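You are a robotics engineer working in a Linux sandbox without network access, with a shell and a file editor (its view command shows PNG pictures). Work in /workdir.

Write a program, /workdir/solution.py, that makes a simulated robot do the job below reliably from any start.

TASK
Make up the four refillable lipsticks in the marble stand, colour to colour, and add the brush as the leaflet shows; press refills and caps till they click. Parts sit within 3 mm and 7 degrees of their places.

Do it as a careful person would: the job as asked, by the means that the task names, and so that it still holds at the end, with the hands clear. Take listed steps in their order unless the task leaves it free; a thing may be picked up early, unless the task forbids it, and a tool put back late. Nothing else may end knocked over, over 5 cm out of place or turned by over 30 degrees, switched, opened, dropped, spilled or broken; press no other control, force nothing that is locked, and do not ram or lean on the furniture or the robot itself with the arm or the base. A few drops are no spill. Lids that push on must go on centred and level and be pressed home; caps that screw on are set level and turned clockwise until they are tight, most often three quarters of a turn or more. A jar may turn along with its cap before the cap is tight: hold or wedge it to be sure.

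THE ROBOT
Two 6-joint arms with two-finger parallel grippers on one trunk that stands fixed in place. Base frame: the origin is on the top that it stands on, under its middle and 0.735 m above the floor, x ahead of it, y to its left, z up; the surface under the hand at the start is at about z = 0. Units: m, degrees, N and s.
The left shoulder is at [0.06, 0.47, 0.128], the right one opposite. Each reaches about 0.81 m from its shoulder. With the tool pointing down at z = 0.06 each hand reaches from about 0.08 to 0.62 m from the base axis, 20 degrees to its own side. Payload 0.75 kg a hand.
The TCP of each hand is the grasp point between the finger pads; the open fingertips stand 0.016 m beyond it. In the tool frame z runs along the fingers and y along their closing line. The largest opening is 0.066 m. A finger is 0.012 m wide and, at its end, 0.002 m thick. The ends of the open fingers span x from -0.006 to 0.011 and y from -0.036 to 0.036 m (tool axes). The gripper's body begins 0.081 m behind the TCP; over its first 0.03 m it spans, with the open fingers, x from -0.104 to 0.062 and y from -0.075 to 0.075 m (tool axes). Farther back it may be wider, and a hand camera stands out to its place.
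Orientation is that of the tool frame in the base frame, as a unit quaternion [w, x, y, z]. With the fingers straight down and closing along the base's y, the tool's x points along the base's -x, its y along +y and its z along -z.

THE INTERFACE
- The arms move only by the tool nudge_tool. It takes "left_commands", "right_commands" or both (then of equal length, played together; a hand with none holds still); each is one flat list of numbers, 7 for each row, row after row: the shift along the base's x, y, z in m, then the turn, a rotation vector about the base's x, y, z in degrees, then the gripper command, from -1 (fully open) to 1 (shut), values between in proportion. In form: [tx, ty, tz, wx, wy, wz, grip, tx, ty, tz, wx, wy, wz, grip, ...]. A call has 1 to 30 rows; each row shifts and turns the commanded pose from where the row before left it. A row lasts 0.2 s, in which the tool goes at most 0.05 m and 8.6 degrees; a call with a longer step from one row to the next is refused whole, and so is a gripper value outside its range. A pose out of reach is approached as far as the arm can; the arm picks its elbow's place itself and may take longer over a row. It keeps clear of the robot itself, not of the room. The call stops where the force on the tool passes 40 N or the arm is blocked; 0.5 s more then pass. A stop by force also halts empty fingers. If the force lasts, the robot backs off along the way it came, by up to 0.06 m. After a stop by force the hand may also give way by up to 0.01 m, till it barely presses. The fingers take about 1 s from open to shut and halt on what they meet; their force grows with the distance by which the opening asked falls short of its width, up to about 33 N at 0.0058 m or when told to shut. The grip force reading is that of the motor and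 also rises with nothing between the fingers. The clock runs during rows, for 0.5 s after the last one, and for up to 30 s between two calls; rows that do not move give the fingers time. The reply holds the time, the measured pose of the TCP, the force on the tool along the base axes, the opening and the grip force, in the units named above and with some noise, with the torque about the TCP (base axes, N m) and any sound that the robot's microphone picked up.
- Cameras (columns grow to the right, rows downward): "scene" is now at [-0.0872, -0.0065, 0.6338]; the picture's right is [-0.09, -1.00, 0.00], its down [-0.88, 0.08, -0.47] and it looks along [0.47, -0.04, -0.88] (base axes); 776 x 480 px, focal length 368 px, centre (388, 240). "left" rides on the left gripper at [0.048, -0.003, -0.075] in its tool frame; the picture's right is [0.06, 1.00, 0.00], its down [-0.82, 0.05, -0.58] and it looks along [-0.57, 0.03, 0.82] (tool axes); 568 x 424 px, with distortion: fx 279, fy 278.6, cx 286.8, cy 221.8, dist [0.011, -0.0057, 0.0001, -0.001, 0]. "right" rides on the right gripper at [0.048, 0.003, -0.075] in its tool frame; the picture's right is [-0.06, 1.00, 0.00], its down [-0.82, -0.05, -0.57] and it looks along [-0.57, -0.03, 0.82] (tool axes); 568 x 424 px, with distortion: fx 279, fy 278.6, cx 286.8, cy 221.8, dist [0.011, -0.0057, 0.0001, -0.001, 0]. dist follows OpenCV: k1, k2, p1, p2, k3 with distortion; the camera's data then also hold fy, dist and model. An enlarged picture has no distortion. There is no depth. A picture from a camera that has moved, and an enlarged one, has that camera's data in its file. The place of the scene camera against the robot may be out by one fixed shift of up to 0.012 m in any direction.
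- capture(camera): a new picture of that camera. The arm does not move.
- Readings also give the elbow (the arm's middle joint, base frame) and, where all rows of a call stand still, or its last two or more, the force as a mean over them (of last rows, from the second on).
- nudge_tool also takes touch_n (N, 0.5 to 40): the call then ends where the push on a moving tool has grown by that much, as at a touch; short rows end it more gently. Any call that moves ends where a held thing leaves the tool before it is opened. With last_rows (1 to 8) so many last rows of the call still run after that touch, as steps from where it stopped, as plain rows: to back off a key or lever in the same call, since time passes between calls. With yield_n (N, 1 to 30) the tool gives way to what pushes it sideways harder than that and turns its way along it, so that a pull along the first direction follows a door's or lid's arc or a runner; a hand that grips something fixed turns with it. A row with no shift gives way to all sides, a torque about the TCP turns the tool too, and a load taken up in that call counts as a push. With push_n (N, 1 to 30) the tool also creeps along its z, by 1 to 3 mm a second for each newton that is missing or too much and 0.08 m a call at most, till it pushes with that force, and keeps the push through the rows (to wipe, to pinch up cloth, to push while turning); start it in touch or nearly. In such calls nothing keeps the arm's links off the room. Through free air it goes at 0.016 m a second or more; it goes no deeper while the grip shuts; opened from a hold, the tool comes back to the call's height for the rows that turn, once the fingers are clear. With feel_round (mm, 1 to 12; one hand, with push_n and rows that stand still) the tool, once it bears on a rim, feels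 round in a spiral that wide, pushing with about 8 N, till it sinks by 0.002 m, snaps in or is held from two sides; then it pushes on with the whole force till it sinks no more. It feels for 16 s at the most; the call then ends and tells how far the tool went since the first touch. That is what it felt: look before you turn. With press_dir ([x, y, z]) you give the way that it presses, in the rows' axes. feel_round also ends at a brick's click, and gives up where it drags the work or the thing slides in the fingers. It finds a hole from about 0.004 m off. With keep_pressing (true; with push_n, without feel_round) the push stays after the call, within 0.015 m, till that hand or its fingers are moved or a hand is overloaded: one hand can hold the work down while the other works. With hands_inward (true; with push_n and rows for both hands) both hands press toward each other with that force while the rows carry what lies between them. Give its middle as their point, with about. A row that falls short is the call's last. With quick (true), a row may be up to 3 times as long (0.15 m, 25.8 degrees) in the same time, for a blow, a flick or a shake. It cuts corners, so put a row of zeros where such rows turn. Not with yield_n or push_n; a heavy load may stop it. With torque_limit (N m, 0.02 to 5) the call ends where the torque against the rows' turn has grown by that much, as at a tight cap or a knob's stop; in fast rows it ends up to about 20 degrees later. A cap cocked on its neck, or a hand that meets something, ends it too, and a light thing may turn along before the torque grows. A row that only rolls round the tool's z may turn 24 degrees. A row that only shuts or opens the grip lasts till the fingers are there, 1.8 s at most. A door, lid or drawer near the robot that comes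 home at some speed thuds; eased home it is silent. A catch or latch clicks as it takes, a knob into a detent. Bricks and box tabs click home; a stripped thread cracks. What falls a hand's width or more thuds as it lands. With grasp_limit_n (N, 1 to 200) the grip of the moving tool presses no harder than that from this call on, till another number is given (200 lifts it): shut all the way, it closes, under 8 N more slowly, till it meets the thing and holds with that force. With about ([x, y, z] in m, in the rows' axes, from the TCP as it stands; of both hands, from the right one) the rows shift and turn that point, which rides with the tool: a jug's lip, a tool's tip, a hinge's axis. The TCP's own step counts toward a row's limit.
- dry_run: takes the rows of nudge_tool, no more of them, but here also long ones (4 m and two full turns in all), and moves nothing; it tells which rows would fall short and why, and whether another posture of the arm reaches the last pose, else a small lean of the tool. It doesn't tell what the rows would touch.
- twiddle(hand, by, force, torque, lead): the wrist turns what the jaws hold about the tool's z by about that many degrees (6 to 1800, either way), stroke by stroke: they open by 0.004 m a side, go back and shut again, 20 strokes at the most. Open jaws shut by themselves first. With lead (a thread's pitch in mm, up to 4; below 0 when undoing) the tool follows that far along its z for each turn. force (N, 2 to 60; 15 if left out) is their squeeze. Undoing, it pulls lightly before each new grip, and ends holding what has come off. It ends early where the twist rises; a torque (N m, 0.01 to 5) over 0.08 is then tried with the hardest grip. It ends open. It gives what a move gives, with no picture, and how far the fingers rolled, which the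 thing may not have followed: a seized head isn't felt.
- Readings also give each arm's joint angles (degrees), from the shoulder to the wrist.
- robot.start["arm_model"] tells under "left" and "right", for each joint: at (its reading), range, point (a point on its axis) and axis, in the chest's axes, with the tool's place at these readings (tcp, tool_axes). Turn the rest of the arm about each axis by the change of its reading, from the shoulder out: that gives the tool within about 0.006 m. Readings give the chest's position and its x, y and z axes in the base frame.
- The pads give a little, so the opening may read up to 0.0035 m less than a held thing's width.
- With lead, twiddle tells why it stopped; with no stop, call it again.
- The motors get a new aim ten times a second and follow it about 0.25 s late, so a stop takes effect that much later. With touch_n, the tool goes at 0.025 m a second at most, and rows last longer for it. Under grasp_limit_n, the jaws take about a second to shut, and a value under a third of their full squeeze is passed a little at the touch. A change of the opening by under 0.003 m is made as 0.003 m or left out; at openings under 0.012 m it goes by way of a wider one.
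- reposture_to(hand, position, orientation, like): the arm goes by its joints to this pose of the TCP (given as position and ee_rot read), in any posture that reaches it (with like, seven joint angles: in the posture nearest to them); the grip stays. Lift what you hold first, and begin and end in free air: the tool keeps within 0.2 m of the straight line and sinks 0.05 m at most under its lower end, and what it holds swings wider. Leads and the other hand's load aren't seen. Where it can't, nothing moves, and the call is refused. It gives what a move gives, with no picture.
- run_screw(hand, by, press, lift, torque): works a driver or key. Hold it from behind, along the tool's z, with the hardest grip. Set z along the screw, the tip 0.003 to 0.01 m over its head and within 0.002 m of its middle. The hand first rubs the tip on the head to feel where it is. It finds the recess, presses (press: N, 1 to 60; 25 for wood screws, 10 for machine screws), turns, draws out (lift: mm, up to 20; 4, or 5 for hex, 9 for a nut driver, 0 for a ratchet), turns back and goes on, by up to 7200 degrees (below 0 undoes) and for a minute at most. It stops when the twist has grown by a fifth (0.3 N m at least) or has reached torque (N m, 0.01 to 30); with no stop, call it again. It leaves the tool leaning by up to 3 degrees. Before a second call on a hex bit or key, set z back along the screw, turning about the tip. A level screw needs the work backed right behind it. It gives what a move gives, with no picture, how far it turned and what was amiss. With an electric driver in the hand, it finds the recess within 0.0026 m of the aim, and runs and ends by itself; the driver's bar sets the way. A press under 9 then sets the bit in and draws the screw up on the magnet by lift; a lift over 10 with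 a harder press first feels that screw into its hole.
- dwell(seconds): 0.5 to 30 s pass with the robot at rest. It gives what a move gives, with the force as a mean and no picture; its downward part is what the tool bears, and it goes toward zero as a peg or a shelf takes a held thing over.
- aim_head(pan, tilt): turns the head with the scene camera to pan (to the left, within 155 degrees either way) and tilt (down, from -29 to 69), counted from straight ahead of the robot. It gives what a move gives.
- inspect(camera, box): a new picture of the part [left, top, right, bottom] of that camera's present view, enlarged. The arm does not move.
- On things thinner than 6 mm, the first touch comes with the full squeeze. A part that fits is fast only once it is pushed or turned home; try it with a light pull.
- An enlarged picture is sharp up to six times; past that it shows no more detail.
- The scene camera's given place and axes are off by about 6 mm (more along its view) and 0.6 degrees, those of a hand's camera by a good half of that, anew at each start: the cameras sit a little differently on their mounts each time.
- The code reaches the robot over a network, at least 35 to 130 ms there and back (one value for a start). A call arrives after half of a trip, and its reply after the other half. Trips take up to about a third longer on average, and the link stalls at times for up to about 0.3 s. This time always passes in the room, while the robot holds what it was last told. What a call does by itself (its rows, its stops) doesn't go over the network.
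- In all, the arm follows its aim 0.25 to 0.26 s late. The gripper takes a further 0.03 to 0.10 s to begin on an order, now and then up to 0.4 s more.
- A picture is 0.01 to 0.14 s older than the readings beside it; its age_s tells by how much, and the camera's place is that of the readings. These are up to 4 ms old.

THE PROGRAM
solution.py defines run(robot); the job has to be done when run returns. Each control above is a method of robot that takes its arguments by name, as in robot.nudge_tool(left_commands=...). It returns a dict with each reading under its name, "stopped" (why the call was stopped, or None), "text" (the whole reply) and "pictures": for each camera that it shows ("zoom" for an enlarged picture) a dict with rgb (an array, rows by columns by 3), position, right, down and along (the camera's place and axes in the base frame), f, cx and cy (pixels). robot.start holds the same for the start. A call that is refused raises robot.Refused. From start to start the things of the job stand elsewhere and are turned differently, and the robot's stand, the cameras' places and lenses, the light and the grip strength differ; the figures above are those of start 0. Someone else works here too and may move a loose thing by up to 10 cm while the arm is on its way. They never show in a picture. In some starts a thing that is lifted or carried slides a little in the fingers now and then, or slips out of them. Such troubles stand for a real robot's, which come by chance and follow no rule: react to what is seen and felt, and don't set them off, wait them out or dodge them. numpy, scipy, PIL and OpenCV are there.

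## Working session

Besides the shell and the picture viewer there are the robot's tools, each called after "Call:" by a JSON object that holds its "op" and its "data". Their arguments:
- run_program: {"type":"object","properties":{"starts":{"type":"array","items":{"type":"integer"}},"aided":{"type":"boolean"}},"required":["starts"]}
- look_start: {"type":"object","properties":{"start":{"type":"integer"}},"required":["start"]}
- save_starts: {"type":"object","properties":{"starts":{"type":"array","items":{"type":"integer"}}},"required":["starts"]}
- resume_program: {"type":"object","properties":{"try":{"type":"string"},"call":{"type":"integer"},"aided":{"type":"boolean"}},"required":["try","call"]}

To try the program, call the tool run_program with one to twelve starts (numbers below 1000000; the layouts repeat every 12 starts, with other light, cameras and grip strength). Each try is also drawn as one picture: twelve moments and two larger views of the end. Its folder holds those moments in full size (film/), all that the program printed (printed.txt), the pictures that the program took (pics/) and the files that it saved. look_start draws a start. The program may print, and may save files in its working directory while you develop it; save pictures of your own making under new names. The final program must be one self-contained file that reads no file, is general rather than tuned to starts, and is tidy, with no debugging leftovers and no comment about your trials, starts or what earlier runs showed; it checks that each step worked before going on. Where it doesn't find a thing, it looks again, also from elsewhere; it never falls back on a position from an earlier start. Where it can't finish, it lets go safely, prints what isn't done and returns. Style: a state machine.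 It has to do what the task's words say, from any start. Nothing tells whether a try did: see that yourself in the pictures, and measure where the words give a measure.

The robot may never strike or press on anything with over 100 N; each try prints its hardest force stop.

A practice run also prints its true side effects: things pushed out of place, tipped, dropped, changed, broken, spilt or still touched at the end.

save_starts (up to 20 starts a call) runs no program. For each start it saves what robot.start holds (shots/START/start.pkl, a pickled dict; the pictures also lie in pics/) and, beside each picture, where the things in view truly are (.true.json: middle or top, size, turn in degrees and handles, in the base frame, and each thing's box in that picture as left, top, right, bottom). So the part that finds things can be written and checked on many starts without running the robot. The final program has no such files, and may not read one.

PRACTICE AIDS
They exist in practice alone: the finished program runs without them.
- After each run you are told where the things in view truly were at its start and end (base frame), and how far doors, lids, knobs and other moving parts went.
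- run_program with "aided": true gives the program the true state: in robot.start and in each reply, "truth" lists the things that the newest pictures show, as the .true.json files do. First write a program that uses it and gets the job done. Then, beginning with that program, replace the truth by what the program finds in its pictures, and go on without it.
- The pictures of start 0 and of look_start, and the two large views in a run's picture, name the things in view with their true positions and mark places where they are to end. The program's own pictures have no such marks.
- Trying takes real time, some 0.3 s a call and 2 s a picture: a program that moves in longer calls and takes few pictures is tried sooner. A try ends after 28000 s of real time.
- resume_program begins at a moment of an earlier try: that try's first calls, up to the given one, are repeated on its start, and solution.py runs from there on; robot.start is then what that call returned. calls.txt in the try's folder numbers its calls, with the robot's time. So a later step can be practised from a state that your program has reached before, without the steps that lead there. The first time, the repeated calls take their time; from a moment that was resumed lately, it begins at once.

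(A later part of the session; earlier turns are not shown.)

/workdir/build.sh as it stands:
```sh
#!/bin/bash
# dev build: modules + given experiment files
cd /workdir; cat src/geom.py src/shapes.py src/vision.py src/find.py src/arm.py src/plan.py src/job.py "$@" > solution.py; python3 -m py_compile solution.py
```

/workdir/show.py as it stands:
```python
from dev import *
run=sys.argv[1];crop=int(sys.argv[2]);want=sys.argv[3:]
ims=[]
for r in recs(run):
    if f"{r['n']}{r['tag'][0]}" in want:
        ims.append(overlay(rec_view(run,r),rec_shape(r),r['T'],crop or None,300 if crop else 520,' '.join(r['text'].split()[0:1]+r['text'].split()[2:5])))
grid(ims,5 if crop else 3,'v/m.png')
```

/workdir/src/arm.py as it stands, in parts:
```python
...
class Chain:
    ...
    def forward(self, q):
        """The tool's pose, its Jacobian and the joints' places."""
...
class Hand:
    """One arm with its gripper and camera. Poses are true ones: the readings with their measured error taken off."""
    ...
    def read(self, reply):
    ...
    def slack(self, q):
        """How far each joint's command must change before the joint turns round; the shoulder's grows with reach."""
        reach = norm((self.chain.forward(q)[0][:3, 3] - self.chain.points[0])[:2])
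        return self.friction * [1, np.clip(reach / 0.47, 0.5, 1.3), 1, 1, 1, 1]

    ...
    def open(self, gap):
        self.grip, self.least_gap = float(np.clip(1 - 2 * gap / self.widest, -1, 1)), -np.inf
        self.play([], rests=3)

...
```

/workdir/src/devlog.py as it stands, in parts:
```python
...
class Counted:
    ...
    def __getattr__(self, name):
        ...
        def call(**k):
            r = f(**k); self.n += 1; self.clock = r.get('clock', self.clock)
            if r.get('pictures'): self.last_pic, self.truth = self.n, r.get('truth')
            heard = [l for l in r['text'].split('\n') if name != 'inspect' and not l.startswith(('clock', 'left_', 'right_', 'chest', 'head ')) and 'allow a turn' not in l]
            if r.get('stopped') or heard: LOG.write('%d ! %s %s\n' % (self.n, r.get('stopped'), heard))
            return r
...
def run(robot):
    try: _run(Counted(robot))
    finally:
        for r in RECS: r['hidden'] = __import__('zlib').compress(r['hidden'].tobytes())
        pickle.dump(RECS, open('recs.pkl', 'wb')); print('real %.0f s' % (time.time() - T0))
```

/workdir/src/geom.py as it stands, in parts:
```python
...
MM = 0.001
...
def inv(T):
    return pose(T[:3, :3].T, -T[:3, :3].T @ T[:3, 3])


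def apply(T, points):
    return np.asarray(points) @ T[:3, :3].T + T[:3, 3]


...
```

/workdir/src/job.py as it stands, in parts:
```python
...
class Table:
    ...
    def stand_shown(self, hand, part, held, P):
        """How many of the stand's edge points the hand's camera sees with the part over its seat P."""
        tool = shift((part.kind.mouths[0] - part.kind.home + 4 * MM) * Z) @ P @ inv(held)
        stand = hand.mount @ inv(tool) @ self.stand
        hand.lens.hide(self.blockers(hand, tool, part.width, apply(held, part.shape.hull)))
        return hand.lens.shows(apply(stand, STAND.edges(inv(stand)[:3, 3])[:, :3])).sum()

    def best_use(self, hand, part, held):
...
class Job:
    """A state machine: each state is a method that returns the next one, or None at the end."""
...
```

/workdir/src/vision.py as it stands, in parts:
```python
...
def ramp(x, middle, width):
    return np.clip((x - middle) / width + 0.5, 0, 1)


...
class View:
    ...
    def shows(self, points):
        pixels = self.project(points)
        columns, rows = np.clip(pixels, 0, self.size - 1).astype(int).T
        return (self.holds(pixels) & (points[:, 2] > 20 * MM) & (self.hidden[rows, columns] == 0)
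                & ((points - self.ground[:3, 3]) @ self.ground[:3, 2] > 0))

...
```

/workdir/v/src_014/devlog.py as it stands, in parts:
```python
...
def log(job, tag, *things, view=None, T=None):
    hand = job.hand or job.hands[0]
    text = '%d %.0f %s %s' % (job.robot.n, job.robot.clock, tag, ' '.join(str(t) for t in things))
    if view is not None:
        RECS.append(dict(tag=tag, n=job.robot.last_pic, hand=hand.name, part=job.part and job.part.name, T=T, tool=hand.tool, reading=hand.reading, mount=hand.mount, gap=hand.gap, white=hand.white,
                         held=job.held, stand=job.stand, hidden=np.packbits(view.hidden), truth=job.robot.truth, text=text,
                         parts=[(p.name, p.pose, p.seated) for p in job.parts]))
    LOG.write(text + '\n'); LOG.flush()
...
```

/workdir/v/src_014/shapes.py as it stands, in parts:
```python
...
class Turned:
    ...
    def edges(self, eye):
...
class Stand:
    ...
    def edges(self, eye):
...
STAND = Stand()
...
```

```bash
    def release(self):
        """Let go, draw back, and see that the part stands in its place."""
        hand, part = self.hand, self.part
        part.seated, part.pose = True, part.place(self.table.stand)
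        self.let_go()
        view = self.look()
        self.see_stand(view)
        part.unsure = not self.see_seated(view, hand.camera, part) and not hand.clicked
        part.done = hand.clicked if part.kind.clicks else not part.unsure
        return self.choose

    def lay_aside(self):
        """Plan to put the part down on bare table, so as to take it up afresh."""
        part, table = self.part, self.table
        self.hand.move(table.raised(self.hand.tool, self.load()))
        poses = [shift(spot) @ spun(spin) @ way for spot in apply(table.stand, SPARE) for spin in range(0, 360, 30)
                 for way in resting(part.shape, not part.is_brush)]
        self.target = table.best_drops(self.hand, part, self.held, poses)[0][1]
        part.tries += 2
        return self.set_down

    def set_down(self):
        """Lower the part onto the table till it bears on it, and let go."""
        hand, part = self.hand, self.part
        self.travel(self.target @ inv(self.held))
        self.see_held(self.look())
        goal = shift(10 * MM * Z) @ self.target @ inv(self.held)
        hand.move(goal, stride=15 * MM)
        hand.settle(goal, 3 * MM, tries=2)
        self.idle = hand.force[2]
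        for _ in range(10):
            if self.push(3 * MM) > 4:
                break
        self.ease()
        part.pose, part.unsure = self.target, True
        self.let_go()
        return self.choose

    def recover(self):
        """After a bump or a slip: go on with the part if it is still held, else rise and look for it."""
        hand, part = self.hand, self.part
        if part is None:
            return self.prepare
        if self.held is not None and hand.gap > hand.least_gap:
            return self.withdraw
        if self.held is not None:
            part.pose, part.seated, part.done = None, False, False
        self.held, hand.least_gap = None, -np.inf
        if 3 * MM < hand.gap < part.width + 5 * MM:
            hand.open(part.width + 18 * MM)
        hand.move(shift(0.04 * Z) @ hand.tool, stride=10 * MM)
        part.unsure = not part.done
        return self.survey

    def inspect(self):
        """See from the head that the caps and the brush stand in their places."""
        view, camera = self.overview(0)
        for part in self.table.parts[8:]:  #DEV
            if part.seated and view:  #DEV
                self.see_seated(view, camera, part)  #DEV
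        return self.finish

    def finish(self):
        self.park()


def run(robot):
    Job(robot).run()
EOF
python3 - <<'EOF'
def sub(f,a,b,n=1):
    s=open(f).read(); assert s.count(a)>=1,(f,a); s=s.replace(a,b,n); open(f,'w').write(s)
sub('/workdir/src/job.py','''        self.idle, held = hand.force[2], inv(hand.tool) @ part.pose @ pose(self.grip[:3, :3], 0)
''','''        self.idle, held = hand.force[2], inv(hand.tool) @ part.pose
''')
sub('/workdir/src/job.py','''        held = inv(hand.tool) @ part.pose
        held = pose(''','''        held = pose(''')
sub('/workdir/src/job.py','''            turns = [rot(Y * k * np.pi / 2) for k in (1, -1)]
            lying = [spot @ pose(R, part.shape.radius * Z - R @ part.shape.middle) for spot in spots for R in turns]
''','''            lying = [spot @ way for spot in spots for way in resting(part.shape, False)]
''')
sub('/workdir/src/find.py','''def attitudes(shape):''','''def resting(shape, or_standing):
    """Poses of a part that lies over the origin along x, either way up, and if wanted that of it standing there."""
    turns = [rot(Y * k * np.pi / 2) for k in (1, -1)]
    return [pose(R, shape.radius * Z - R @ shape.middle) for R in turns] + [np.eye(4)] * or_standing


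def attitudes(shape):''')
sub('/workdir/src/devlog.py',"job.hands[0]","job.table.hands[0]")
sub('/workdir/src/devlog.py',"stand=job.stand,","stand=job.table.stand, ground=view.ground,")
sub('/workdir/src/devlog.py',"for p in job.parts]","for p in job.table.parts]")
sub('/workdir/src/devlog.py',"part=job.part and job.part.name","part=(things[0] if tag == 'check' else job.part and job.part.name)")
sub('/workdir/dev.py',"    return v\ndef rec_shape","    v.ground=r.get('ground',v.ground)\n    return v\ndef rec_shape")
EOF
cat > t.py <<'EOF'
from dev import *
NAMES={'case':'lipstick case','refill':'lipstick refill','cap':'refill case cap'}
class Fake:
    def __init__(s,k): s.start=pickle.load(open(f'shots/{k}/start.pkl','rb'))
def log(*a,**k): pass
import dev;dev.log=log
def setup(k):
    J=Job(Fake(k));tr=truth_of(k);Tb=J.table
    st=tr[0];Tb.move_stand(pose(rot(Z*st['yaw']*DEG),st['centre']))
    e=[t for t in tr if 'leaflet' in t['name']][0];Re=rot(Z*(e['yaw']+90)*DEG);Tb.easel=pose(Re,np.r_[e['centre'][:2],0]-Re@X*0.0865)
    for p in Tb.parts:
        if p.name=='brush':
            t=[t for t in tr if 'brush' in t['name']][0];R=rot(Z*(t['yaw']-90)*DEG)@rot(Y*np.pi/2);p.pose=pose(R,t['centre']-R@p.shape.middle)
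        else:
            t=[t for t in tr if t['name']==NAMES[p.name.split()[1]]][p.socket];p.pose=shift([*t['centre'][:2],0.004])
    return J
if __name__=='__main__':
  for k in map(int,sys.argv[1:]):
    J=setup(k);Tb=J.table;out=[];t0=time.time()
    for p in Tb.parts:
        c,h,g=Tb.best_grip(p)
        if h is None: out.append(p.name+' FAIL');continue
        qp=h.chain.posture(p.pose@g)[0]/DEG;held=inv(g);held=held@spun(heading(held[1,:3])/DEG-90);p.pose=None
        c2,P,home=Tb.best_use(h,p,held);q=h.chain.posture(P@inv(held))[0]/DEG
        lean=np.arctan2(held[0,2],-held[2,2])/DEG
        out.append('%s%d %s l%.0f c%.1f%s'%(p.name.split()[-1][:3],p.socket,h.name[0],lean,c,'' if home else ' SPARE')+(' %s %s c2 %.1f'%(qp.round(),q.round(),c2) if p.is_brush else ''))
        p.pose=p.place(Tb.stand);p.seated=p.done=True
    print(k,'%.0fs'%(time.time()-t0),' | '.join(out))
EOF
export OMP_NUM_THREADS=1; (python3 t.py 0 1 2 3 4 5 > /tmp/a.txt 2>&1 &  python3 t.py 6 7 8 9 10 11 > /tmp/b.txt 2>&1; wait); cat /tmp/a.txt /tmp/b.txt
```

```text
0 25s cas3 l l-7 c0.5 | cas2 l l0 c0.3 | cas1 l l0 c0.3 | cas0 l l0 c0.3 | ref0 r l-14 c0.7 | ref1 r l0 c0.2 | ref2 r l0 c0.1 | ref3 r l0 c0.0 | cap3 l l-7 c0.4 | cap2 l l0 c0.1 | cap1 l l0 c0.1 | cap0 l l0 c0.1 | bru4 r l50 c2.4 [  26.  -11.  159.   81.   32. -126.] [100.   4. 138. -79.  44. -53.] c2 0.1
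1 19s cas3 l l-7 c0.6 | cas2 l l0 c0.3 | cas1 l l0 c0.3 | cas0 l l0 c0.3 | ref0 r l14 c0.5 | ref1 r l0 c0.1 | ref2 r l0 c0.1 | ref3 r l0 c0.0 | cap3 l l-7 c0.4 | cap2 l l0 c0.1 | cap1 l l0 c0.1 | cap0 l l0 c0.1 | bru4 r l50 c2.3 [  20.   -6.  154.   73.   38. -128.] [109.   9. 130. -64.  59. -50.] c2 0.1
2 24s cas3 l l-7 c0.6 | cas2 l l0 c0.3 | cas1 l l0 c0.3 | cas0 l l0 c0.3 | ref0 r l-7 c0.6 | ref1 r l0 c0.1 | ref2 r l0 c0.1 | ref3 r l0 c0.0 | cap3 l l-14 c0.6 | cap2 l l0 c0.1 | cap1 l l0 c0.1 | cap0 l l0 c0.1 | bru4 r l-60 c2.8 [ 41. -19. 161.  54.  28.  85.] [ 102.    3.  146. -101.   48.  144.] c2 0.3
3 16s cas3 l l-7 c0.5 | cas2 l l0 c0.3 | cas1 l l0 c0.3 | cas0 l l0 c0.3 | ref0 r l-14 c0.7 | ref1 r l0 c0.1 | ref2 r l0 c0.0 | ref3 r l0 c0.0 | cap3 l l-7 c0.3 | cap2 l l0 c0.1 | cap1 l l0 c0.1 | cap0 l l0 c0.1 | bru4 r l50 c2.5 [  33.  -13.  162.   85.   29. -126.] [ 96.  -0. 143. -92.  35. -52.] c2 0.1
4 26s cas3 l l-7 c0.6 | cas2 l l0 c0.4 | cas1 l l7 c0.4 | cas0 l l0 c0.3 | ref0 r l7 c0.5 | ref1 r l0 c0.1 | ref2 r l0 c0.1 | ref3 r l0 c0.0 | cap3 l l-14 c0.6 | cap2 l l0 c0.1 | cap1 l l0 c0.1 | cap0 l l0 c0.1 | bru4 r l50 c2.5 [  30.  -14.  162.   79.   33. -126.] [105.  -1. 144. -84.  41. -51.] c2 0.1
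5 26s cas3 l l-14 c0.8 | cas2 l l0 c0.3 | cas1 l l0 c0.3 | cas0 l l0 c0.3 | ref0 r l-7 c0.4 | ref1 r l0 c0.1 | ref2 r l0 c0.0 | ref3 r l0 c0.0 | cap3 l l-14 c0.6 | cap2 l l0 c0.2 | cap1 l l0 c0.1 | cap0 l l0 c0.1 | bru4 r l43 c2.5 [  18.   -3.  156.   82.   44. -143.] [ 48.  22. 105.  39.  79.  48.] c2 0.2
6 32s cas3 l l-7 c0.6 | cas2 l l0 c0.3 | cas1 l l0 c0.3 | cas0 l l0 c0.3 | ref0 r l-7 c0.7 | ref1 r l0 c0.1 | ref2 r l0 c0.1 | ref3 r l0 c0.0 | cap3 l l-14 c0.6 | cap2 l l0 c0.1 | cap1 l l0 c0.1 | cap0 l l0 c0.1 | bru4 r l50 c2.4 [  25.  -10.  158.   75.   36. -128.] [101.   3. 138. -76.  47. -52.] c2 0.1
7 26s cas3 l l-7 c0.5 | cas2 l l0 c0.3 | cas1 l l0 c0.3 | cas0 l l0 c0.4 | ref0 r l-7 c0.5 | ref1 r l0 c0.2 | ref2 r l0 c0.0 | ref3 r l0 c0.0 | cap3 l l-7 c0.4 | cap2 l l0 c0.1 | cap1 l l0 c0.1 | cap0 l l0 c0.1 | bru4 r l50 c2.3 [  24.   -6.  154.   74.   37. -127.] [108.   6. 135. -71.  51. -52.] c2 0.1
8 25s cas3 l l-7 c0.7 | cas2 l l0 c0.3 | cas1 l l0 c0.3 | cas0 l l0 c0.3 | ref0 r l-7 c0.6 | ref1 r l0 c0.1 | ref2 r l0 c0.1 | ref3 r l0 c0.0 | cap3 l l-14 c0.6 | cap2 l l0 c0.2 | cap1 l l0 c0.1 | cap0 l l0 c0.1 | bru4 r l50 c2.3 [  28.   -8.  156.   74.   37. -128.] [101.   4. 138. -75.  48. -52.] c2 0.1
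9 24s cas3 l l-7 c0.7 | cas2 l l0 c0.3 | cas1 l l0 c0.3 | cas0 l l0 c0.3 | ref0 r l-7 c0.4 | ref1 r l0 c0.1 | ref2 r l0 c0.0 | ref3 r l0 c0.0 | cap3 l l-14 c0.6 | cap2 l l0 c0.1 | cap1 l l0 c0.1 | cap0 l l0 c0.1 | bru4 r l50 c2.7 [  34.  -15.  163.   81.   31. -126.] [ 57.  -3. 147.  97.  32.  50.] c2 0.3
10 22s cas3 l l-7 c0.6 | cas2 l l0 c0.3 | cas1 l l0 c0.3 | cas0 l l0 c0.3 | ref0 r l-7 c0.4 | ref1 r l0 c0.1 | ref2 r l0 c0.0 | ref3 r l0 c0.0 | cap3 l l-14 c0.6 | cap2 l l0 c0.1 | cap1 l l0 c0.1 | cap0 l l0 c0.1 | bru4 r l50 c2.5 [  37.  -14.  162.   80.   32. -126.] [ 98.  -3. 147. -93.  35. -50.] c2 0.1
11 19s cas3 l l-7 c0.5 | cas2 l l0 c0.3 | cas1 l l0 c0.3 | cas0 l l0 c0.3 | ref0 r l-14 c0.6 | ref1 r l0 c0.1 | ref2 r l0 c0.0 | ref3 r l0 c0.0 | cap3 l l-14 c0.4 | cap2 l l0 c0.1 | cap1 l l0 c0.1 | cap0 l l0 c0.1 | bru4 r l50 c2.7 [  29.  -15.  163.   82.   31. -126.] [ 53.   2. 139.  86.  38.  54.] c2 0.3
```

```bash
cd /workdir && python3 - <<'EOF'
def sub(f,a,b,n=1):
    s=open(f).read(); assert s.count(a)>=1,(f,a); s=s.replace(a,b,n); open(f,'w').write(s)
sub('/workdir/src/job.py','''        """How many of the stand's edge points the hand's camera sees with the part over its seat P."""''','''        """How many of the stand's edge points the hand's camera sees well with the part over its seat P."""''')
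sub('/workdir/src/job.py','''        return hand.lens.shows(apply(stand, STAND.edges(inv(stand)[:3, 3])[:, :3])).sum()
''','''        eye = inv(stand)[:3, 3]
        return hand.lens.shows(apply(stand, STAND.edges(eye)[:, :3])).sum() * ramp(eye[2], 45 * MM, 30 * MM)
''')
EOF
cat > src/x_brush.py <<'EOF'

_choose = Job.choose
def choose(self):
    for p in self.table.parts:
        if p.name not in ('brush', 'plum case'): p.tries = 99
    return _choose(self)
Job.choose = choose
EOF
./build.sh src/devlog.py src/x_brush.py
```

```text
(no output)
```

Call:
{"op": "run_program", "data": {"starts": [0,3,5], "aided": true}}

```text
start 0: the program ran to its end; ended at 226 s after 118 calls; force stops 1, the hardest at 46 N; side effects: refill orange on the floor; picture: runs/015_start0/film.png
truly, at the start (base frame, m): marble stand middle [0.15, -0.011, 0.013], turned -98.0 degrees; lipstick case middle [0.058, 0.287, 0.019], turned -88.0 degrees; lipstick case middle [0.123, 0.197, 0.019], turned -88.0 degrees; lipstick case middle [0.059, 0.202, 0.019], turned -88.0 degrees; lipstick case middle [0.118, 0.284, 0.019], turned -88.0 degrees; short lip brush middle [0.225, -0.282, 0.017], turned -10.0 degrees; lipstick refill middle [0.154, -0.234, 0.032], turned -100.0 degrees; refill case cap middle [0.241, 0.203, 0.028], turned -88.0 degrees; lipstick refill middle [0.07, -0.219, 0.032], turned -50.0 degrees; refill case cap middle [0.18, 0.293, 0.028], turned -88.0 degrees; lipstick refill middle [0.156, -0.306, 0.032], turned 0.0 degrees; refill case cap middle [0.242, 0.289, 0.028], turned -88.0 degrees; lipstick refill middle [0.072, -0.29, 0.032], turned 50.0 degrees; refill case cap middle [0.181, 0.207, 0.028], turned -88.0 degrees; refill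 leaflet middle [0.523, 0.021, 0.133], turned -94.0 degrees; case tray middle [0.15, 0.246, 0.008], turned -88.0 degrees
truly, at the end (base frame, m): marble stand middle [0.15, -0.011, 0.013], turned -98.0 degrees; lipstick case middle [0.058, 0.287, 0.019], turned -88.0 degrees; lipstick case middle [0.123, 0.197, 0.019], turned -88.0 degrees; lipstick case middle [0.059, 0.202, 0.019], turned -88.0 degrees; lipstick case middle [0.147, -0.065, 0.029], turned -106.0 degrees; short lip brush middle [0.184, -0.455, 0.005], turned -151.0 degrees; lipstick refill middle [0.147, -0.362, 0.009], turned 157.0 degrees; refill case cap middle [0.241, 0.203, 0.028], turned -88.0 degrees; refill case cap middle [0.18, 0.293, 0.028], turned -88.0 degrees; lipstick refill middle [0.367, -0.344, 0.012], turned -64.0 degrees; refill case cap middle [0.242, 0.289, 0.028], turned -88.0 degrees; lipstick refill middle [0.176, -0.277, 0.028], turned 56.0 degrees; refill case cap middle [0.181, 0.207, 0.028], turned -88.0 degrees; refill tray middle [0.309, -0.368, 0.009], turned 179.0 degrees; case tray middle [0.15, 0.246, 0.008], turned -88.0 degrees
Not done: petal case, coral case, ruby case, ruby refill, coral refill, petal refill, plum refill, plum cap, petal cap, coral cap, ruby cap, brush
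real 310 s

start 3: the program ran to its end; ended at 191 s after 123 calls; force stops 0; side effects: none; picture: runs/015_start3/film.png
truly, at the start (base frame, m): marble stand middle [0.131, -0.011, 0.013], turned -87.0 degrees; lipstick case middle [0.022, 0.31, 0.019], turned -95.0 degrees; lipstick case middle [0.075, 0.211, 0.019], turned -95.0 degrees; lipstick case middle [0.012, 0.225, 0.019], turned -95.0 degrees; lipstick case middle [0.081, 0.299, 0.019], turned -95.0 degrees; short lip brush middle [0.2, -0.271, 0.017], turned -8.0 degrees; lipstick refill middle [0.127, -0.227, 0.032], turned -98.0 degrees; refill case cap middle [0.192, 0.202, 0.028], turned -95.0 degrees; lipstick refill middle [0.042, -0.215, 0.032], turned -48.0 degrees; refill case cap middle [0.144, 0.299, 0.028], turned -95.0 degrees; lipstick refill middle [0.132, -0.298, 0.032], turned 2.0 degrees; refill case cap middle [0.205, 0.287, 0.028], turned -95.0 degrees; lipstick refill middle [0.048, -0.286, 0.032], turned 52.0 degrees; refill case cap middle [0.133, 0.214, 0.028], turned -95.0 degrees; refill leaflet middle [0.467, -0.127, 0.133], turned -94.0 degrees; refill tray middle [0.112, -0.26, 0.009], turned -98.0 degrees
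truly, at the end (base frame, m): marble stand middle [0.131, -0.011, 0.013], turned -87.0 degrees; lipstick case middle [0.022, 0.31, 0.019], turned -95.0 degrees; lipstick case middle [0.075, 0.211, 0.019], turned -95.0 degrees; lipstick case middle [0.012, 0.225, 0.019], turned -95.0 degrees; lipstick case middle [0.14, -0.064, 0.029], turned -86.0 degrees; short lip brush middle [0.142, -0.111, 0.069], turned -42.0 degrees; lipstick refill middle [0.127, -0.227, 0.032], turned -98.0 degrees; refill case cap middle [0.192, 0.202, 0.028], turned -95.0 degrees; lipstick refill middle [0.043, -0.215, 0.032], turned -48.0 degrees; refill case cap middle [0.144, 0.299, 0.028], turned -95.0 degrees; lipstick refill middle [0.132, -0.298, 0.032], turned 2.0 degrees; refill case cap middle [0.205, 0.287, 0.028], turned -95.0 degrees; lipstick refill middle [0.048, -0.287, 0.032], turned 52.0 degrees; refill case cap middle [0.133, 0.214, 0.028], turned -95.0 degrees; refill tray middle [0.112, -0.26, 0.009], turned -98.0 degrees; case tray middle [0.107, 0.257, 0.008], turned -95.0 degrees
Not done: petal case, coral case, ruby case, ruby refill, coral refill, petal refill, plum refill, plum cap, petal cap, coral cap, ruby cap
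real 244 s

start 5: the program ran to its end; ended at 486 s after 277 calls; force stops 4, the hardest at 56 N; side effects: none; picture: runs/015_start5/film.png
truly, at the start (base frame, m): marble stand middle [0.163, -0.031, 0.013], turned -76.0 degrees; lipstick case middle [0.086, 0.264, 0.019], turned -91.0 degrees; lipstick case middle [0.147, 0.17, 0.019], turned -91.0 degrees; lipstick case middle [0.083, 0.179, 0.019], turned -91.0 degrees; lipstick case middle [0.146, 0.258, 0.019], turned -91.0 degrees; short lip brush middle [0.23, -0.276, 0.017], turned 0.0 degrees; lipstick refill middle [0.151, -0.242, 0.032], turned -90.0 degrees; refill case cap middle [0.265, 0.171, 0.028], turned -91.0 degrees; lipstick refill middle [0.066, -0.242, 0.032], turned -40.0 degrees; refill case cap middle [0.208, 0.263, 0.028], turned -91.0 degrees; lipstick refill middle [0.166, -0.312, 0.032], turned 10.0 degrees; refill case cap middle [0.27, 0.257, 0.028], turned -91.0 degrees; lipstick refill middle [0.081, -0.312, 0.032], turned 60.0 degrees; refill case cap middle [0.205, 0.178, 0.028], turned -91.0 degrees; refill leaflet middle [0.455, 0.007, 0.133], turned -89.0 degrees; case tray middle [0.176, 0.218, 0.008], turned -91.0 degrees
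truly, at the end (base frame, m): marble stand middle [0.163, -0.032, 0.013], turned -76.0 degrees; lipstick case middle [0.086, 0.264, 0.019], turned -91.0 degrees; lipstick case middle [0.147, 0.17, 0.019], turned -91.0 degrees; lipstick case middle [0.083, 0.179, 0.019], turned -91.0 degrees; lipstick case middle [0.182, -0.082, 0.029], turned -78.0 degrees; short lip brush middle [0.306, -0.37, 0.016], turned 19.0 degrees; lipstick refill middle [0.249, -0.274, 0.012], turned 123.0 degrees; refill case cap middle [0.265, 0.171, 0.028], turned -91.0 degrees; lipstick refill middle [0.212, -0.191, 0.013], turned -73.0 degrees; refill case cap middle [0.208, 0.263, 0.028], turned -91.0 degrees; lipstick refill middle [0.221, -0.299, 0.013], turned -122.0 degrees; refill case cap middle [0.27, 0.257, 0.028], turned -91.0 degrees; lipstick refill middle [0.212, -0.213, 0.012], turned 107.0 degrees; refill case cap middle [0.205, 0.178, 0.028], turned -91.0 degrees; refill tray middle [0.284, -0.285, 0.009], turned -165.0 degrees; case tray middle [0.176, 0.218, 0.008], turned -91.0 degrees
Not done: petal case, coral case, ruby case, ruby refill, coral refill, petal refill, plum refill, plum cap, petal cap, coral cap, ruby cap, brush
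real 579 s
```

```bash
cd /workdir && cat > lg.sh <<'EOF'
#!/bin/bash
# lg.sh RUN [from-call] [to-call]
awk -v a=${2:-0} -v b=${3:-99999} '$1>=a && $1<=b' /workdir/runs/$1*/log.txt | grep -vE "^[0-9]+ [0-9]+ (approach|grasp|carry|align|insert|press|release|choose) $" | grep -v "travel cost 0.0" | cut -c1-${W:-135}
EOF
chmod +x lg.sh; ./lg.sh 015_start3 0 | grep -v found; echo; ./lg.sh 015_start0 30 75; echo; ./lg.sh 015_start5 30 70
```

```text
0 0 prepare 
3 5 fingers 1.00 [-1.6 1.0 -3.1 0.0 -0.2 0.0]
6 10 fingers 1.00 [-0.7 0.3 1.2 0.3 0.2 -0.3]
6 10 survey 
12 12 overview [136.6 -6.6 37.2 -87.6]
12 12 plan plum case cost 0.54 left lean 7
13 35 calibrate 
15 39 stand 0.77
19 46 part 0.62 [0.9 -2.1 -2.3 -0.9 -0.1 -1.4]
19 46 strangers [99.6]
21 48 part 0.54 [-1.0 -0.0 1.2 -0.2 0.0 -0.3]
23 51 at [-0.1 1.0 -0.1 -0.0 0.0 0.2]
24 53 shut 22.599999999999998 33.2
27 56 held 0.90 [-0.0 -0.2 -1.8 0.6 -0.4 -0.1]
27 56 use cost 0.80 True
28 60 over [82.4 37.5 59.4 -2.8 78.6 9.8]
29 60 held 0.82 [0.2 0.1 -0.2 -0.0 -0.1 0.0]
29 60 stand 0.80
29 60 foot [-0.5 -0.6 40.2] [0.9 0.3 40.5] tilt 2.0
31 62 held 0.82 [0.4 -0.2 -0.3 0.2 0.6 -0.0]
31 62 stand 0.80
31 62 foot [1.2 0.3 10.1] [0.7 0.8 10.3] tilt 0.7
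37 69 settled [-0.0 -0.1 3.8] 6
38 69 held 0.79 [0.0 0.0 0.1 0.1 0.1 -0.0]
38 69 stand 0.79
38 69 foot [-0.0 -0.1 3.8] [0.0 -0.1 3.5] tilt 0.3
39 71 push [0.2 -0.7 -0.8] [-0.7 -1.1 1.7] 2.6 False
40 72 push [0.1 0.4 -7.2] [0.5 0.1 2.1] 3.0 False
41 74 push [0.1 0.1 -10.0] [0.9 -1.3 1.2] 2.1 False
42 75 push [0.2 -0.4 -12.8] [0.7 -1.7 2.8] 3.7 False
43 76 push [0.3 -0.5 -12.9] [-0.7 -3.2 9.5] 10.4 False
43 76 pressed plum case 10.4 False
44 78 ease [0.7 0.7 -12.8] [-0.3 0.7 -0.8]
47 81 stand 0.83
47 81 check plum case 0.69 [0.3 0.5 -1.6 0.4 1.7 0.0] False
49 88 calibrate 
51 92 stand 0.83
51 92 examine 
54 97 examined brush 0.81 [208.8 -266.6 3.7] [-0.2 -1.0 0.2] [3.0 2.2 -12.9]
54 97 plan brush cost 2.67 right lean 60
58 110 part 0.83 [-3.3 -1.9 3.2 2.5 -0.4 1.6]
58 110 strangers []
60 112 part 0.86 [0.4 -0.6 6.3 2.7 -0.4 -0.4]
61 ! None ["right hand out of reach, approached as far as the arm can: row 4 (row 4: the arm would meet the robot's body; short by 0.00
62 ! None ["right hand out of reach, approached as far as the arm can: row 1 (row 1: the arm would meet the robot's body; short by 0.01
63 ! None ["right hand out of reach, approached as far as the arm can: row 1 (row 1: the arm would meet the robot's body; short by 0.01
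64 ! None ["right hand out of reach, approached as far as the arm can: row 1 (row 1: the arm would meet the robot's body; short by 0.01
65 ! None ["right hand out of reach, approached as far as the arm can: row 1 (row 1: the arm would meet the robot's body; short by 0.01
65 117 at [-1.2 -4.8 10.5 -0.7 0.6 0.6]
66 119 shut 8.6 32.8
69 122 held 0.98 [5.9 0.2 -10.5 -0.2 5.3 0.4]
69 122 use cost 0.31 True
71 132 over [47.1 14.9 112.6 62.3 88.4 -129.0]
72 132 held 0.98 [-1.6 0.0 3.0 0.0 -1.8 -0.0]
72 132 stand 0.84
72 132 foot [0.2 -2.9 48.9] [-6.7 -3.9 47.7] tilt 4.1
74 134 held 0.97 [-0.4 -0.1 0.4 0.0 -0.1 -0.1]
74 134 stand 0.73
74 134 foot [-0.3 0.4 11.8] [0.2 -0.0 13.8] tilt 0.5
78 139 settled [0.1 0.3 3.6] 4
79 139 held 0.95 [0.4 -0.1 -0.4 0.0 0.2 -0.1]
79 139 stand 0.64
79 139 foot [0.1 0.3 3.6] [2.2 -1.0 4.5] tilt 0.8
83 144 settled [-0.1 0.3 4.3] 4
84 144 held 0.95 [-0.1 -0.0 0.2 0.0 -0.1 -0.0]
84 144 stand 0.62
84 144 foot [-0.1 0.3 4.3] [-0.2 0.2 4.2] tilt 0.4
85 146 push [-0.6 1.5 2.8] [1.8 -0.1 6.6] 5.9 False
86 147 push [-2.7 3.4 2.4] [0.1 -0.7 15.0] 14.3 False
86 147 BLOCKED 
87 148 ease [-4.6 -0.1 1.3] [-0.4 1.3 0.1]
89 150 held 0.95 [0.8 -0.6 -2.1 0.2 2.5 -0.6]
89 150 stand 0.69
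89 150 foot [3.2 -0.3 11.2] [4.5 0.4 11.2] tilt 2.9
91 152 held 0.98 [-0.1 -0.0 -0.5 0.0 0.7 -0.1]
91 152 stand 0.68
91 152 foot [0.9 -0.3 11.2] [1.6 -0.6 11.6] tilt 1.2
98 160 settled [-0.4 0.5 3.6] 6
99 160 held 0.97 [0.4 0.2 -0.6 -0.1 0.2 0.2]
99 160 stand 0.65
99 160 foot [-0.4 0.5 3.6] [0.7 -1.2 3.8] tilt 0.1
105 167 settled [-0.1 0.0 3.7] 6
106 167 held 0.96 [-0.0 0.1 0.1 -0.0 -0.1 0.1]
106 167 stand 0.60
106 167 foot [-0.1 0.0 3.7] [-0.4 0.5 3.6] tilt 0.1
107 168 push [-3.1 0.5 -1.5] [0.1 0.9 1.7] 0.0 False
108 170 push [-3.1 0.5 -8.2] [0.7 1.2 1.7] 0.0 False
109 171 push [-2.9 0.5 -14.4] [2.4 0.5 2.3] 0.6 False
110 172 push [-3.3 0.6 -16.9] [0.7 1.0 4.1] 2.4 False
111 173 push [-3.4 0.9 -16.8] [0.8 -1.7 7.9] 6.2 False
111 173 pressed brush 6.2 False
112 175 ease [-3.4 0.9 -16.8] [1.1 0.5 2.7]
115 178 stand 0.58
115 178 check brush 0.87 [-1.7 -1.6 3.8 0.0 1.3 0.0] False
115 178 inspect 
122 188 overview [136.6 -6.6 37.2 -87.6]
122 188 check brush 0.82 [2.8 -1.4 -3.1 0.0 -0.5 -0.0] False
122 188 finish 

31 61 held 0.90 [0.4 0.1 -0.3 0.1 0.5 -0.0]
31 61 stand 0.82
31 61 foot [0.2 0.3 11.3] [0.8 0.5 11.3] tilt 0.9
32 63 settled [-0.3 -0.2 4.6] 1
33 63 held 0.87 [0.0 0.0 -0.1 0.1 -0.1 -0.0]
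33 63 stand 0.84
33 63 foot [-0.3 -0.2 4.6] [-0.3 -0.1 5.1] tilt 0.3
34 65 push [-1.3 0.7 -1.0] [0.0 -1.4 2.0] 3.6 False
35 66 push [-0.4 -0.7 -3.7] [2.0 -1.9 4.7] 6.3 False
36 67 push [-0.4 -0.5 -10.2] [1.4 -2.2 1.4] 3.0 False
37 68 push [-0.5 -0.3 -12.6] [1.9 -1.8 6.2] 7.8 False
37 68 pressed plum case 7.8 False
38 70 ease [-0.4 0.1 -12.5] [1.7 0.8 -0.7]
41 73 stand 0.85
41 73 check plum case 0.70 [-0.1 -0.1 -2.5 0.7 0.2 -0.0] False
43 80 calibrate 
45 83 stand 0.87
45 83 examine 
48 89 examined brush 0.83 [230.8 -284.6 4.9] [-0.2 -1.0 -0.2] [4.1 2.3 -11.6]
48 89 plan brush cost 2.84 right lean 50
52 102 part 0.59 [5.8 49.8 -3.1 -0.2 0.0 2.5]
52 102 strangers [116.5]
54 105 part 0.60 [-1.4 -20.1 -3.0 -0.7 0.1 -7.8]
57 ! stopped in row 2 (right hand): the force on the tool passed its limit at 46 N (the readings are from after the stop); the commande
57 109 UPSET stopped in row 2 (right hand): the force on the tool passed its limit at 46 N (the readings are from after the stop); the 
57 109 recover 
58 ! None ['stops so far: 1, the hardest at 46 N']
58 111 survey 
59 ! None ['stops so far: 1, the hardest at 46 N']
60 ! None ['stops so far: 1, the hardest at 46 N']
61 ! None ['stops so far: 1, the hardest at 46 N']
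65 119 overview [151.0 -15.8 27.7 -98.3]
65 119 examine 
66 ! None ['stops so far: 1, the hardest at 46 N']
67 ! None ['stops so far: 1, the hardest at 46 N']
68 128 examined brush 0.71 [237.9 -251.0 9.4] [0.2 1.0 0.0] [8.3 3.0 9.5]
68 128 plan brush cost 3.68 right lean 60
69 ! None ['stops so far: 1, the hardest at 46 N']
70 ! None ['stops so far: 1, the hardest at 46 N']
71 ! None ['stops so far: 1, the hardest at 46 N']
72 138 part 0.71 [-0.9 -4.0 -7.5 -1.0 0.1 0.3]
73 ! None ['stops so far: 1, the hardest at 46 N']
74 140 part 0.74 [-2.3 -3.1 4.5 0.3 -0.0 -0.1]
75 ! None ['stops so far: 1, the hardest at 46 N']

31 64 held 0.93 [0.3 0.2 -0.4 -0.3 0.3 0.1]
31 64 stand 0.81
31 64 foot [-0.1 0.5 10.3] [0.3 1.2 10.8] tilt 0.8
38 72 settled [-0.3 -1.5 6.4] 6
39 72 held 0.93 [-0.0 0.1 0.1 -0.1 -0.0 0.0]
39 72 stand 0.85
39 72 foot [-0.3 -1.5 6.4] [-0.6 -1.9 6.1] tilt 0.6
46 80 settled [0.8 2.8 0.8] 6
47 80 held 0.89 [0.3 -0.2 -0.5 0.1 0.2 -0.0]
47 80 stand 0.84
47 80 foot [0.8 2.8 0.8] [0.5 3.0 1.2] tilt 1.3
54 88 settled [1.0 1.7 3.1] 6
55 88 held 0.90 [-0.2 -0.0 0.1 0.2 -0.3 -0.1]
55 88 stand 0.83
55 88 foot [1.0 1.7 3.1] [1.2 1.6 3.0] tilt 0.2
62 96 settled [0.2 -0.8 5.1] 6
63 96 held 0.93 [0.0 0.1 0.0 -0.2 0.1 0.1]
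63 96 stand 0.83
63 96 foot [0.2 -0.8 5.1] [0.3 -0.4 5.0] tilt 0.2
64 98 push [0.5 0.7 -1.5] [0.6 -0.5 1.9] 3.2 False
65 99 push [0.2 0.6 -7.0] [0.7 -1.0 1.2] 2.5 False
66 100 push [0.3 0.6 -9.7] [-0.1 2.7 0.5] 1.8 False
67 102 push [0.3 0.5 -12.2] [0.3 0.4 2.1] 3.4 False
68 103 push [0.4 0.4 -12.4] [-0.6 1.7 6.0] 7.3 False
68 103 pressed plum case 7.3 False
69 105 ease [0.3 0.5 -12.4] [0.0 2.3 0.6]
```

View /workdir/runs/015_start0/film.png

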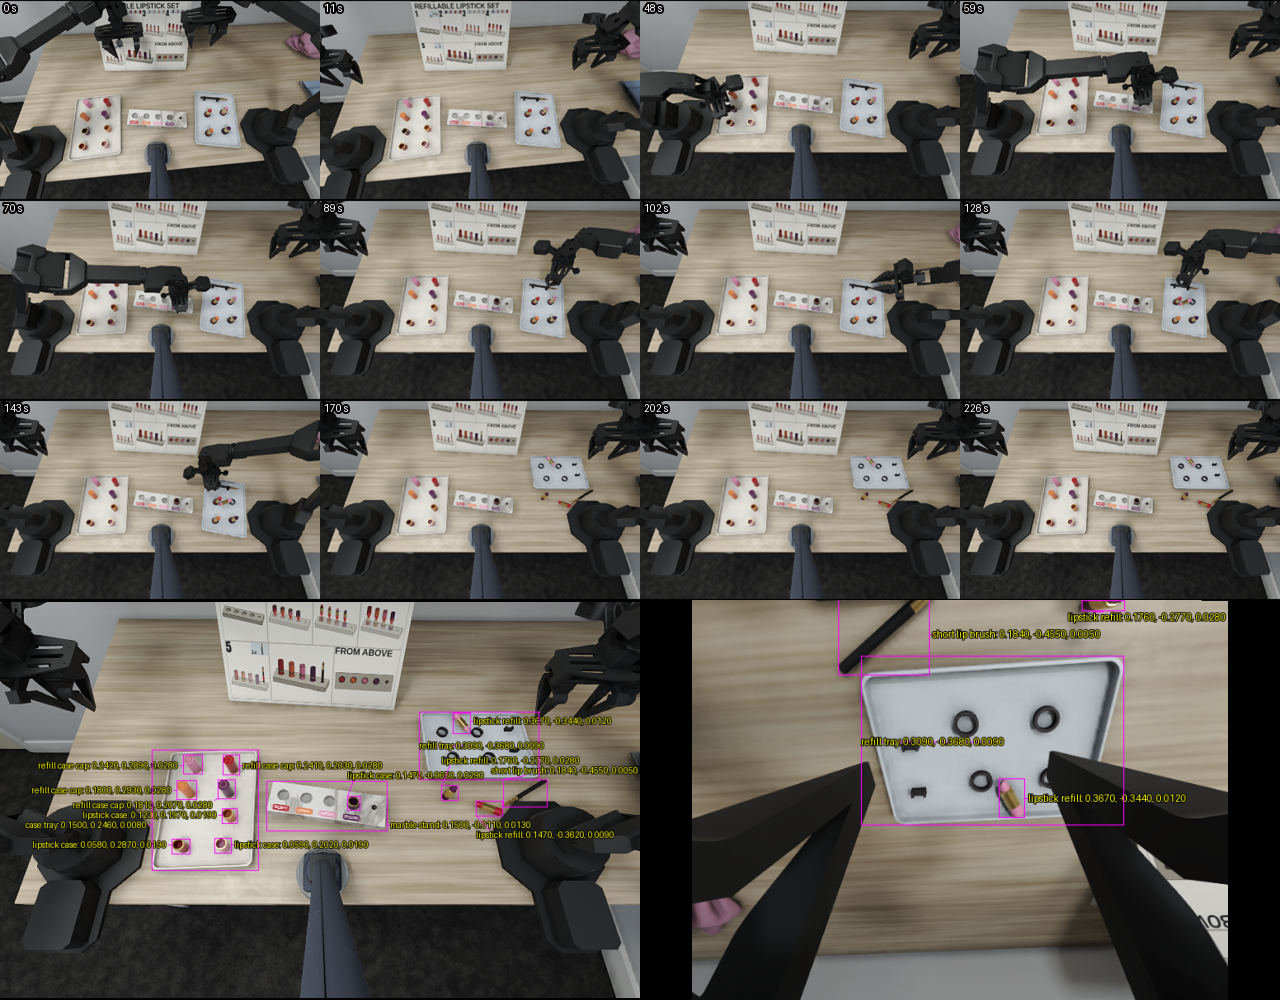

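```bash
cd /workdir && export OMP_NUM_THREADS=1; python3 show.py 015_start0 0 48e 52p 54p 68e 72p 74p; cp v/m.png v/m1.png; python3 show.py 015_start3 0 54e 58p 60p 72s 84s 84h
```

```text
(no output)
```

View /workdir/v/m1.png

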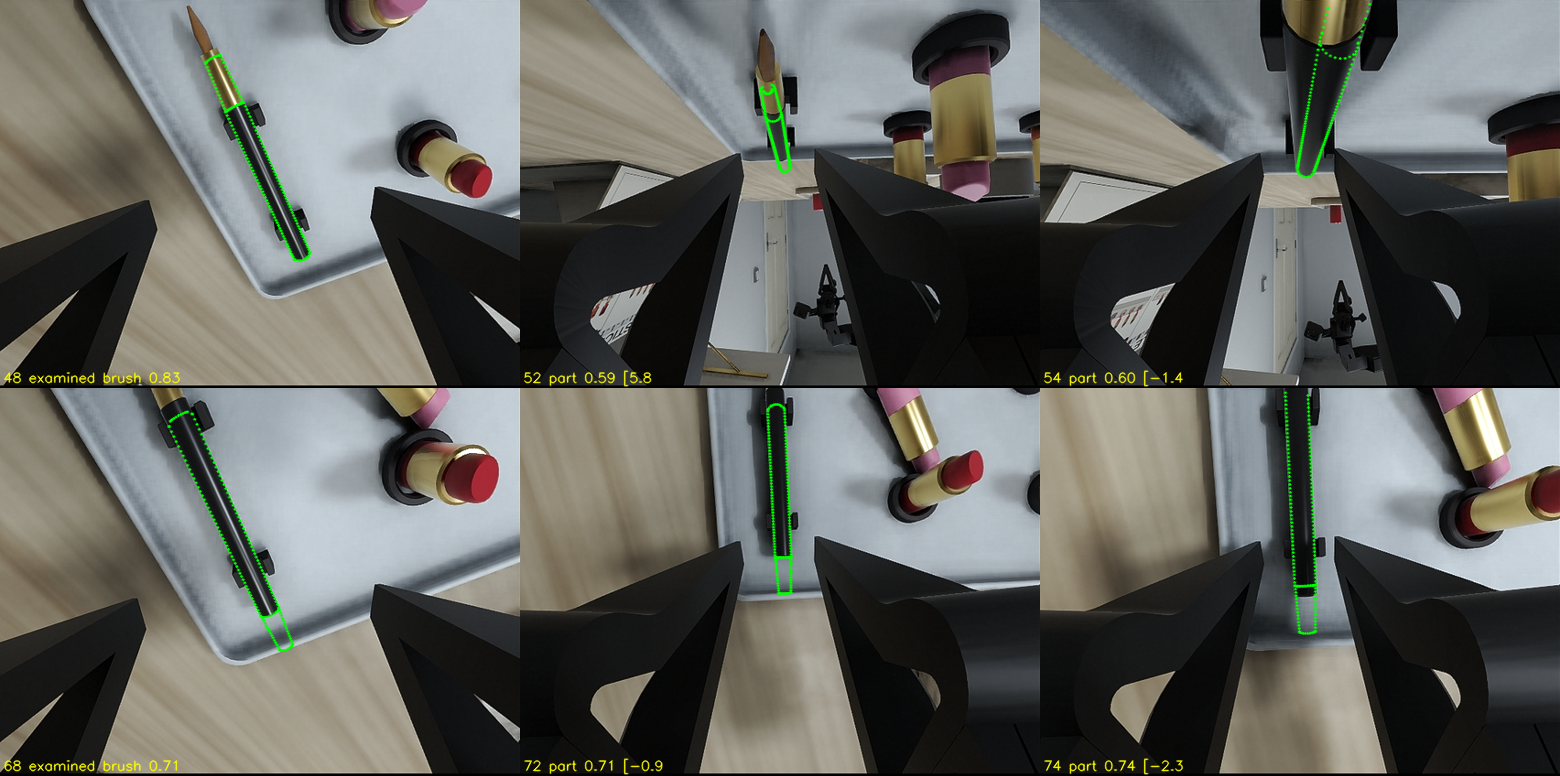

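View /workdir/v/m.png

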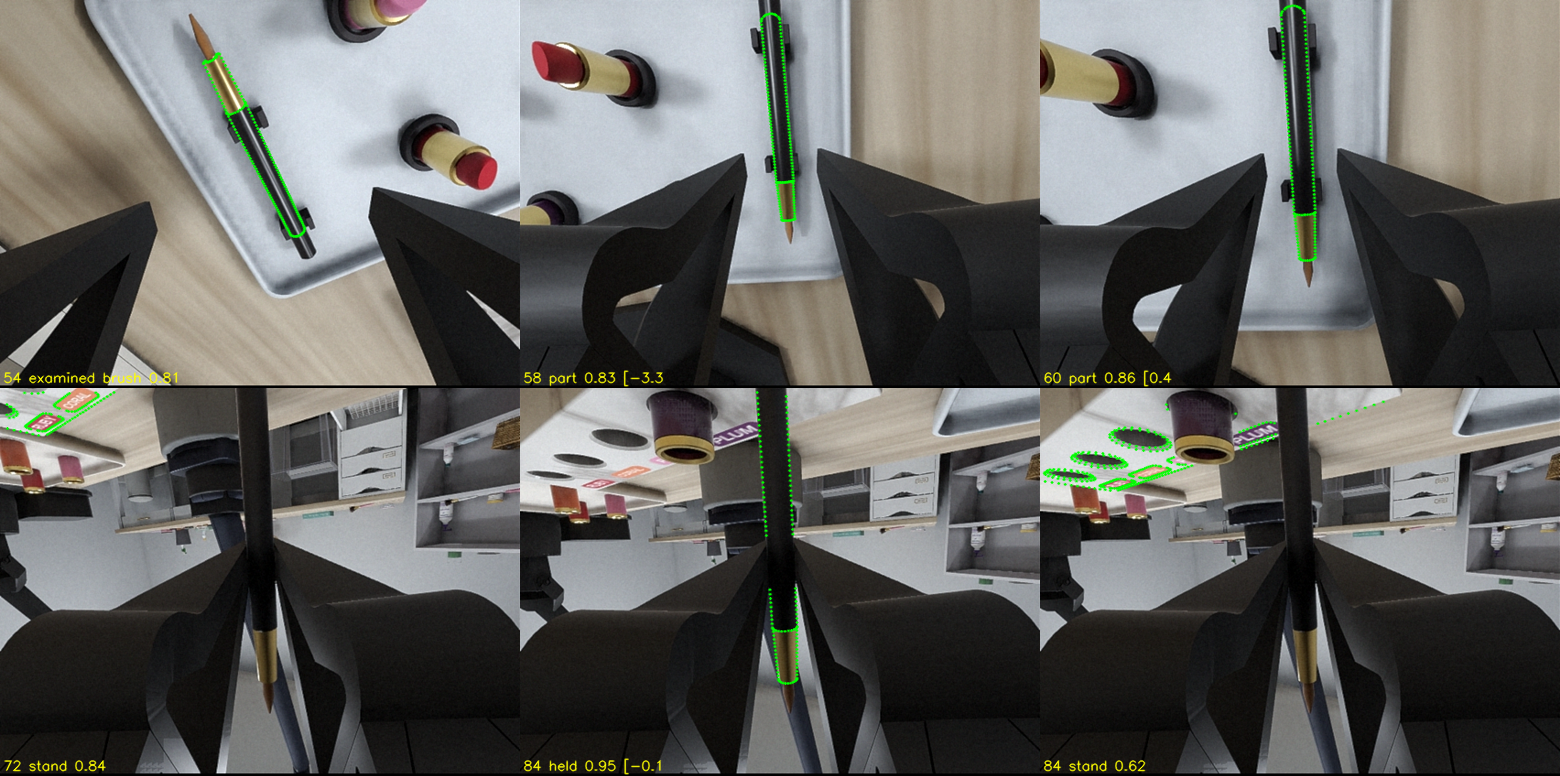

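```bash
cd /workdir && python3 - <<'EOF'
def sub(f,a,b,n=1):
    s=open(f).read(); assert s.count(a)>=1,(f,a); s=s.replace(a,b,n); open(f,'w').write(s)
sub('/workdir/src/devlog.py',"and 'allow a turn' not in l]","and 'allow a turn' not in l and 'stops so far' not in l]")
open('/workdir/src/devlog.py','a').write('''
MOVES = []
_follow = Hand.follow
def follow(self, postures, **k):
    rec = dict(n=self.robot.n, hand=self.name, q0=self.q, way0=self.way, want=postures[-1], count=len(postures), friction=self.friction.copy(), slack=self.slack(postures[-1]), f0=self.force, path=np.array(postures))
    try: _follow(self, postures, **k)
    finally: MOVES.append(dict(rec, q1=self.q, way1=self.way, f1=self.force, J=self.chain.forward(self.q)[1]))
Hand.follow = follow
_play = Hand.play
PLAYS = []
def play(self, steps, *a, **k):
    rec = dict(n=self.robot.n, hand=self.name, steps=np.array(steps), q0=self.q, T0=self.reading)
    try: _play(self, steps, *a, **k)
    finally: PLAYS.append(dict(rec, q1=self.q, T1=self.reading, f=self.force, stopped=self.reply['stopped'], gap=self.gap))
Hand.play = play
''')
sub('/workdir/src/devlog.py',"pickle.dump(RECS, open('recs.pkl', 'wb'));","pickle.dump(RECS, open('recs.pkl', 'wb')); pickle.dump((MOVES, PLAYS), open('moves.pkl', 'wb'));")
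EOF
cat > src/x_case.py <<'EOF'

_choose = Job.choose
def choose(self):
    for p in self.table.parts:
        if p.name not in ('plum case', 'petal case', 'plum refill', 'plum cap'): p.tries = 99
    return _choose(self)
Job.choose = choose
EOF
./build.sh src/devlog.py src/x_case.py; ./lg.sh 015_start5 70 150 | grep -v "stops so far" | grep -E "examined|plan|part|UPSET|shut|at |!" | cut -c1-200
```

```text
79 124 examined brush 0.78 [227.8 -284.2 5.3] [0.0 -1.0 -0.2] [3.9 5.3 -11.3]
79 124 plan brush cost 2.50 right lean 50
83 136 part 0.39 [8.3 55.6 2.4 0.6 0.0 0.5]
93 156 examined brush 0.79 [227.4 -284.1 4.8] [0.0 -1.0 -0.2] [3.5 5.6 -11.8]
93 156 plan brush cost 2.51 right lean 50
97 169 part 0.43 [10.6 60.3 -4.0 -1.9 -0.0 -0.7]
99 172 part 0.51 [-3.6 -6.7 -7.3 1.1 -0.0 -1.8]
101 ! stopped in row 2 (right hand): the force on the tool passed its limit at 52 N (the readings are from after the stop); the command
101 176 UPSET stopped in row 2 (right hand): the force on the tool passed its limit at 52 N (the readings are from after the stop); the
112 194 examined brush 0.74 [228.1 -250.8 6.8] [-0.0 1.0 0.1] [-3.6 -20.1 12.6]
112 194 plan brush cost 2.61 right lean 60
117 207 part 0.70 [-5.1 7.2 -5.9 -0.1 -0.0 -1.1]
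119 209 part 0.76 [-0.5 -0.6 4.3 -2.0 -0.1 -0.1]
122 ! stopped in row 2 (right hand): the force on the tool passed its limit at 56 N (the readings are from after the stop); the command
122 214 UPSET stopped in row 2 (right hand): the force on the tool passed its limit at 56 N (the readings are from after the stop); the
133 231 examined brush 0.71 [230.1 -247.2 3.7] [0.0 1.0 -0.0] [6.2 -3.2 0.8]
133 231 plan brush cost 4.77 right lean 60
138 247 part 0.59 [-7.3 -16.0 1.1 -3.9 -0.1 0.5]
140 249 part 0.61 [-0.2 9.3 2.6 0.2 -0.0 -0.7]
145 256 at [-0.1 1.2 2.5 0.6 -0.5 -0.2]
146 259 shut 13.7 26.5
146 259 UPSET the part is not between the fingers
```

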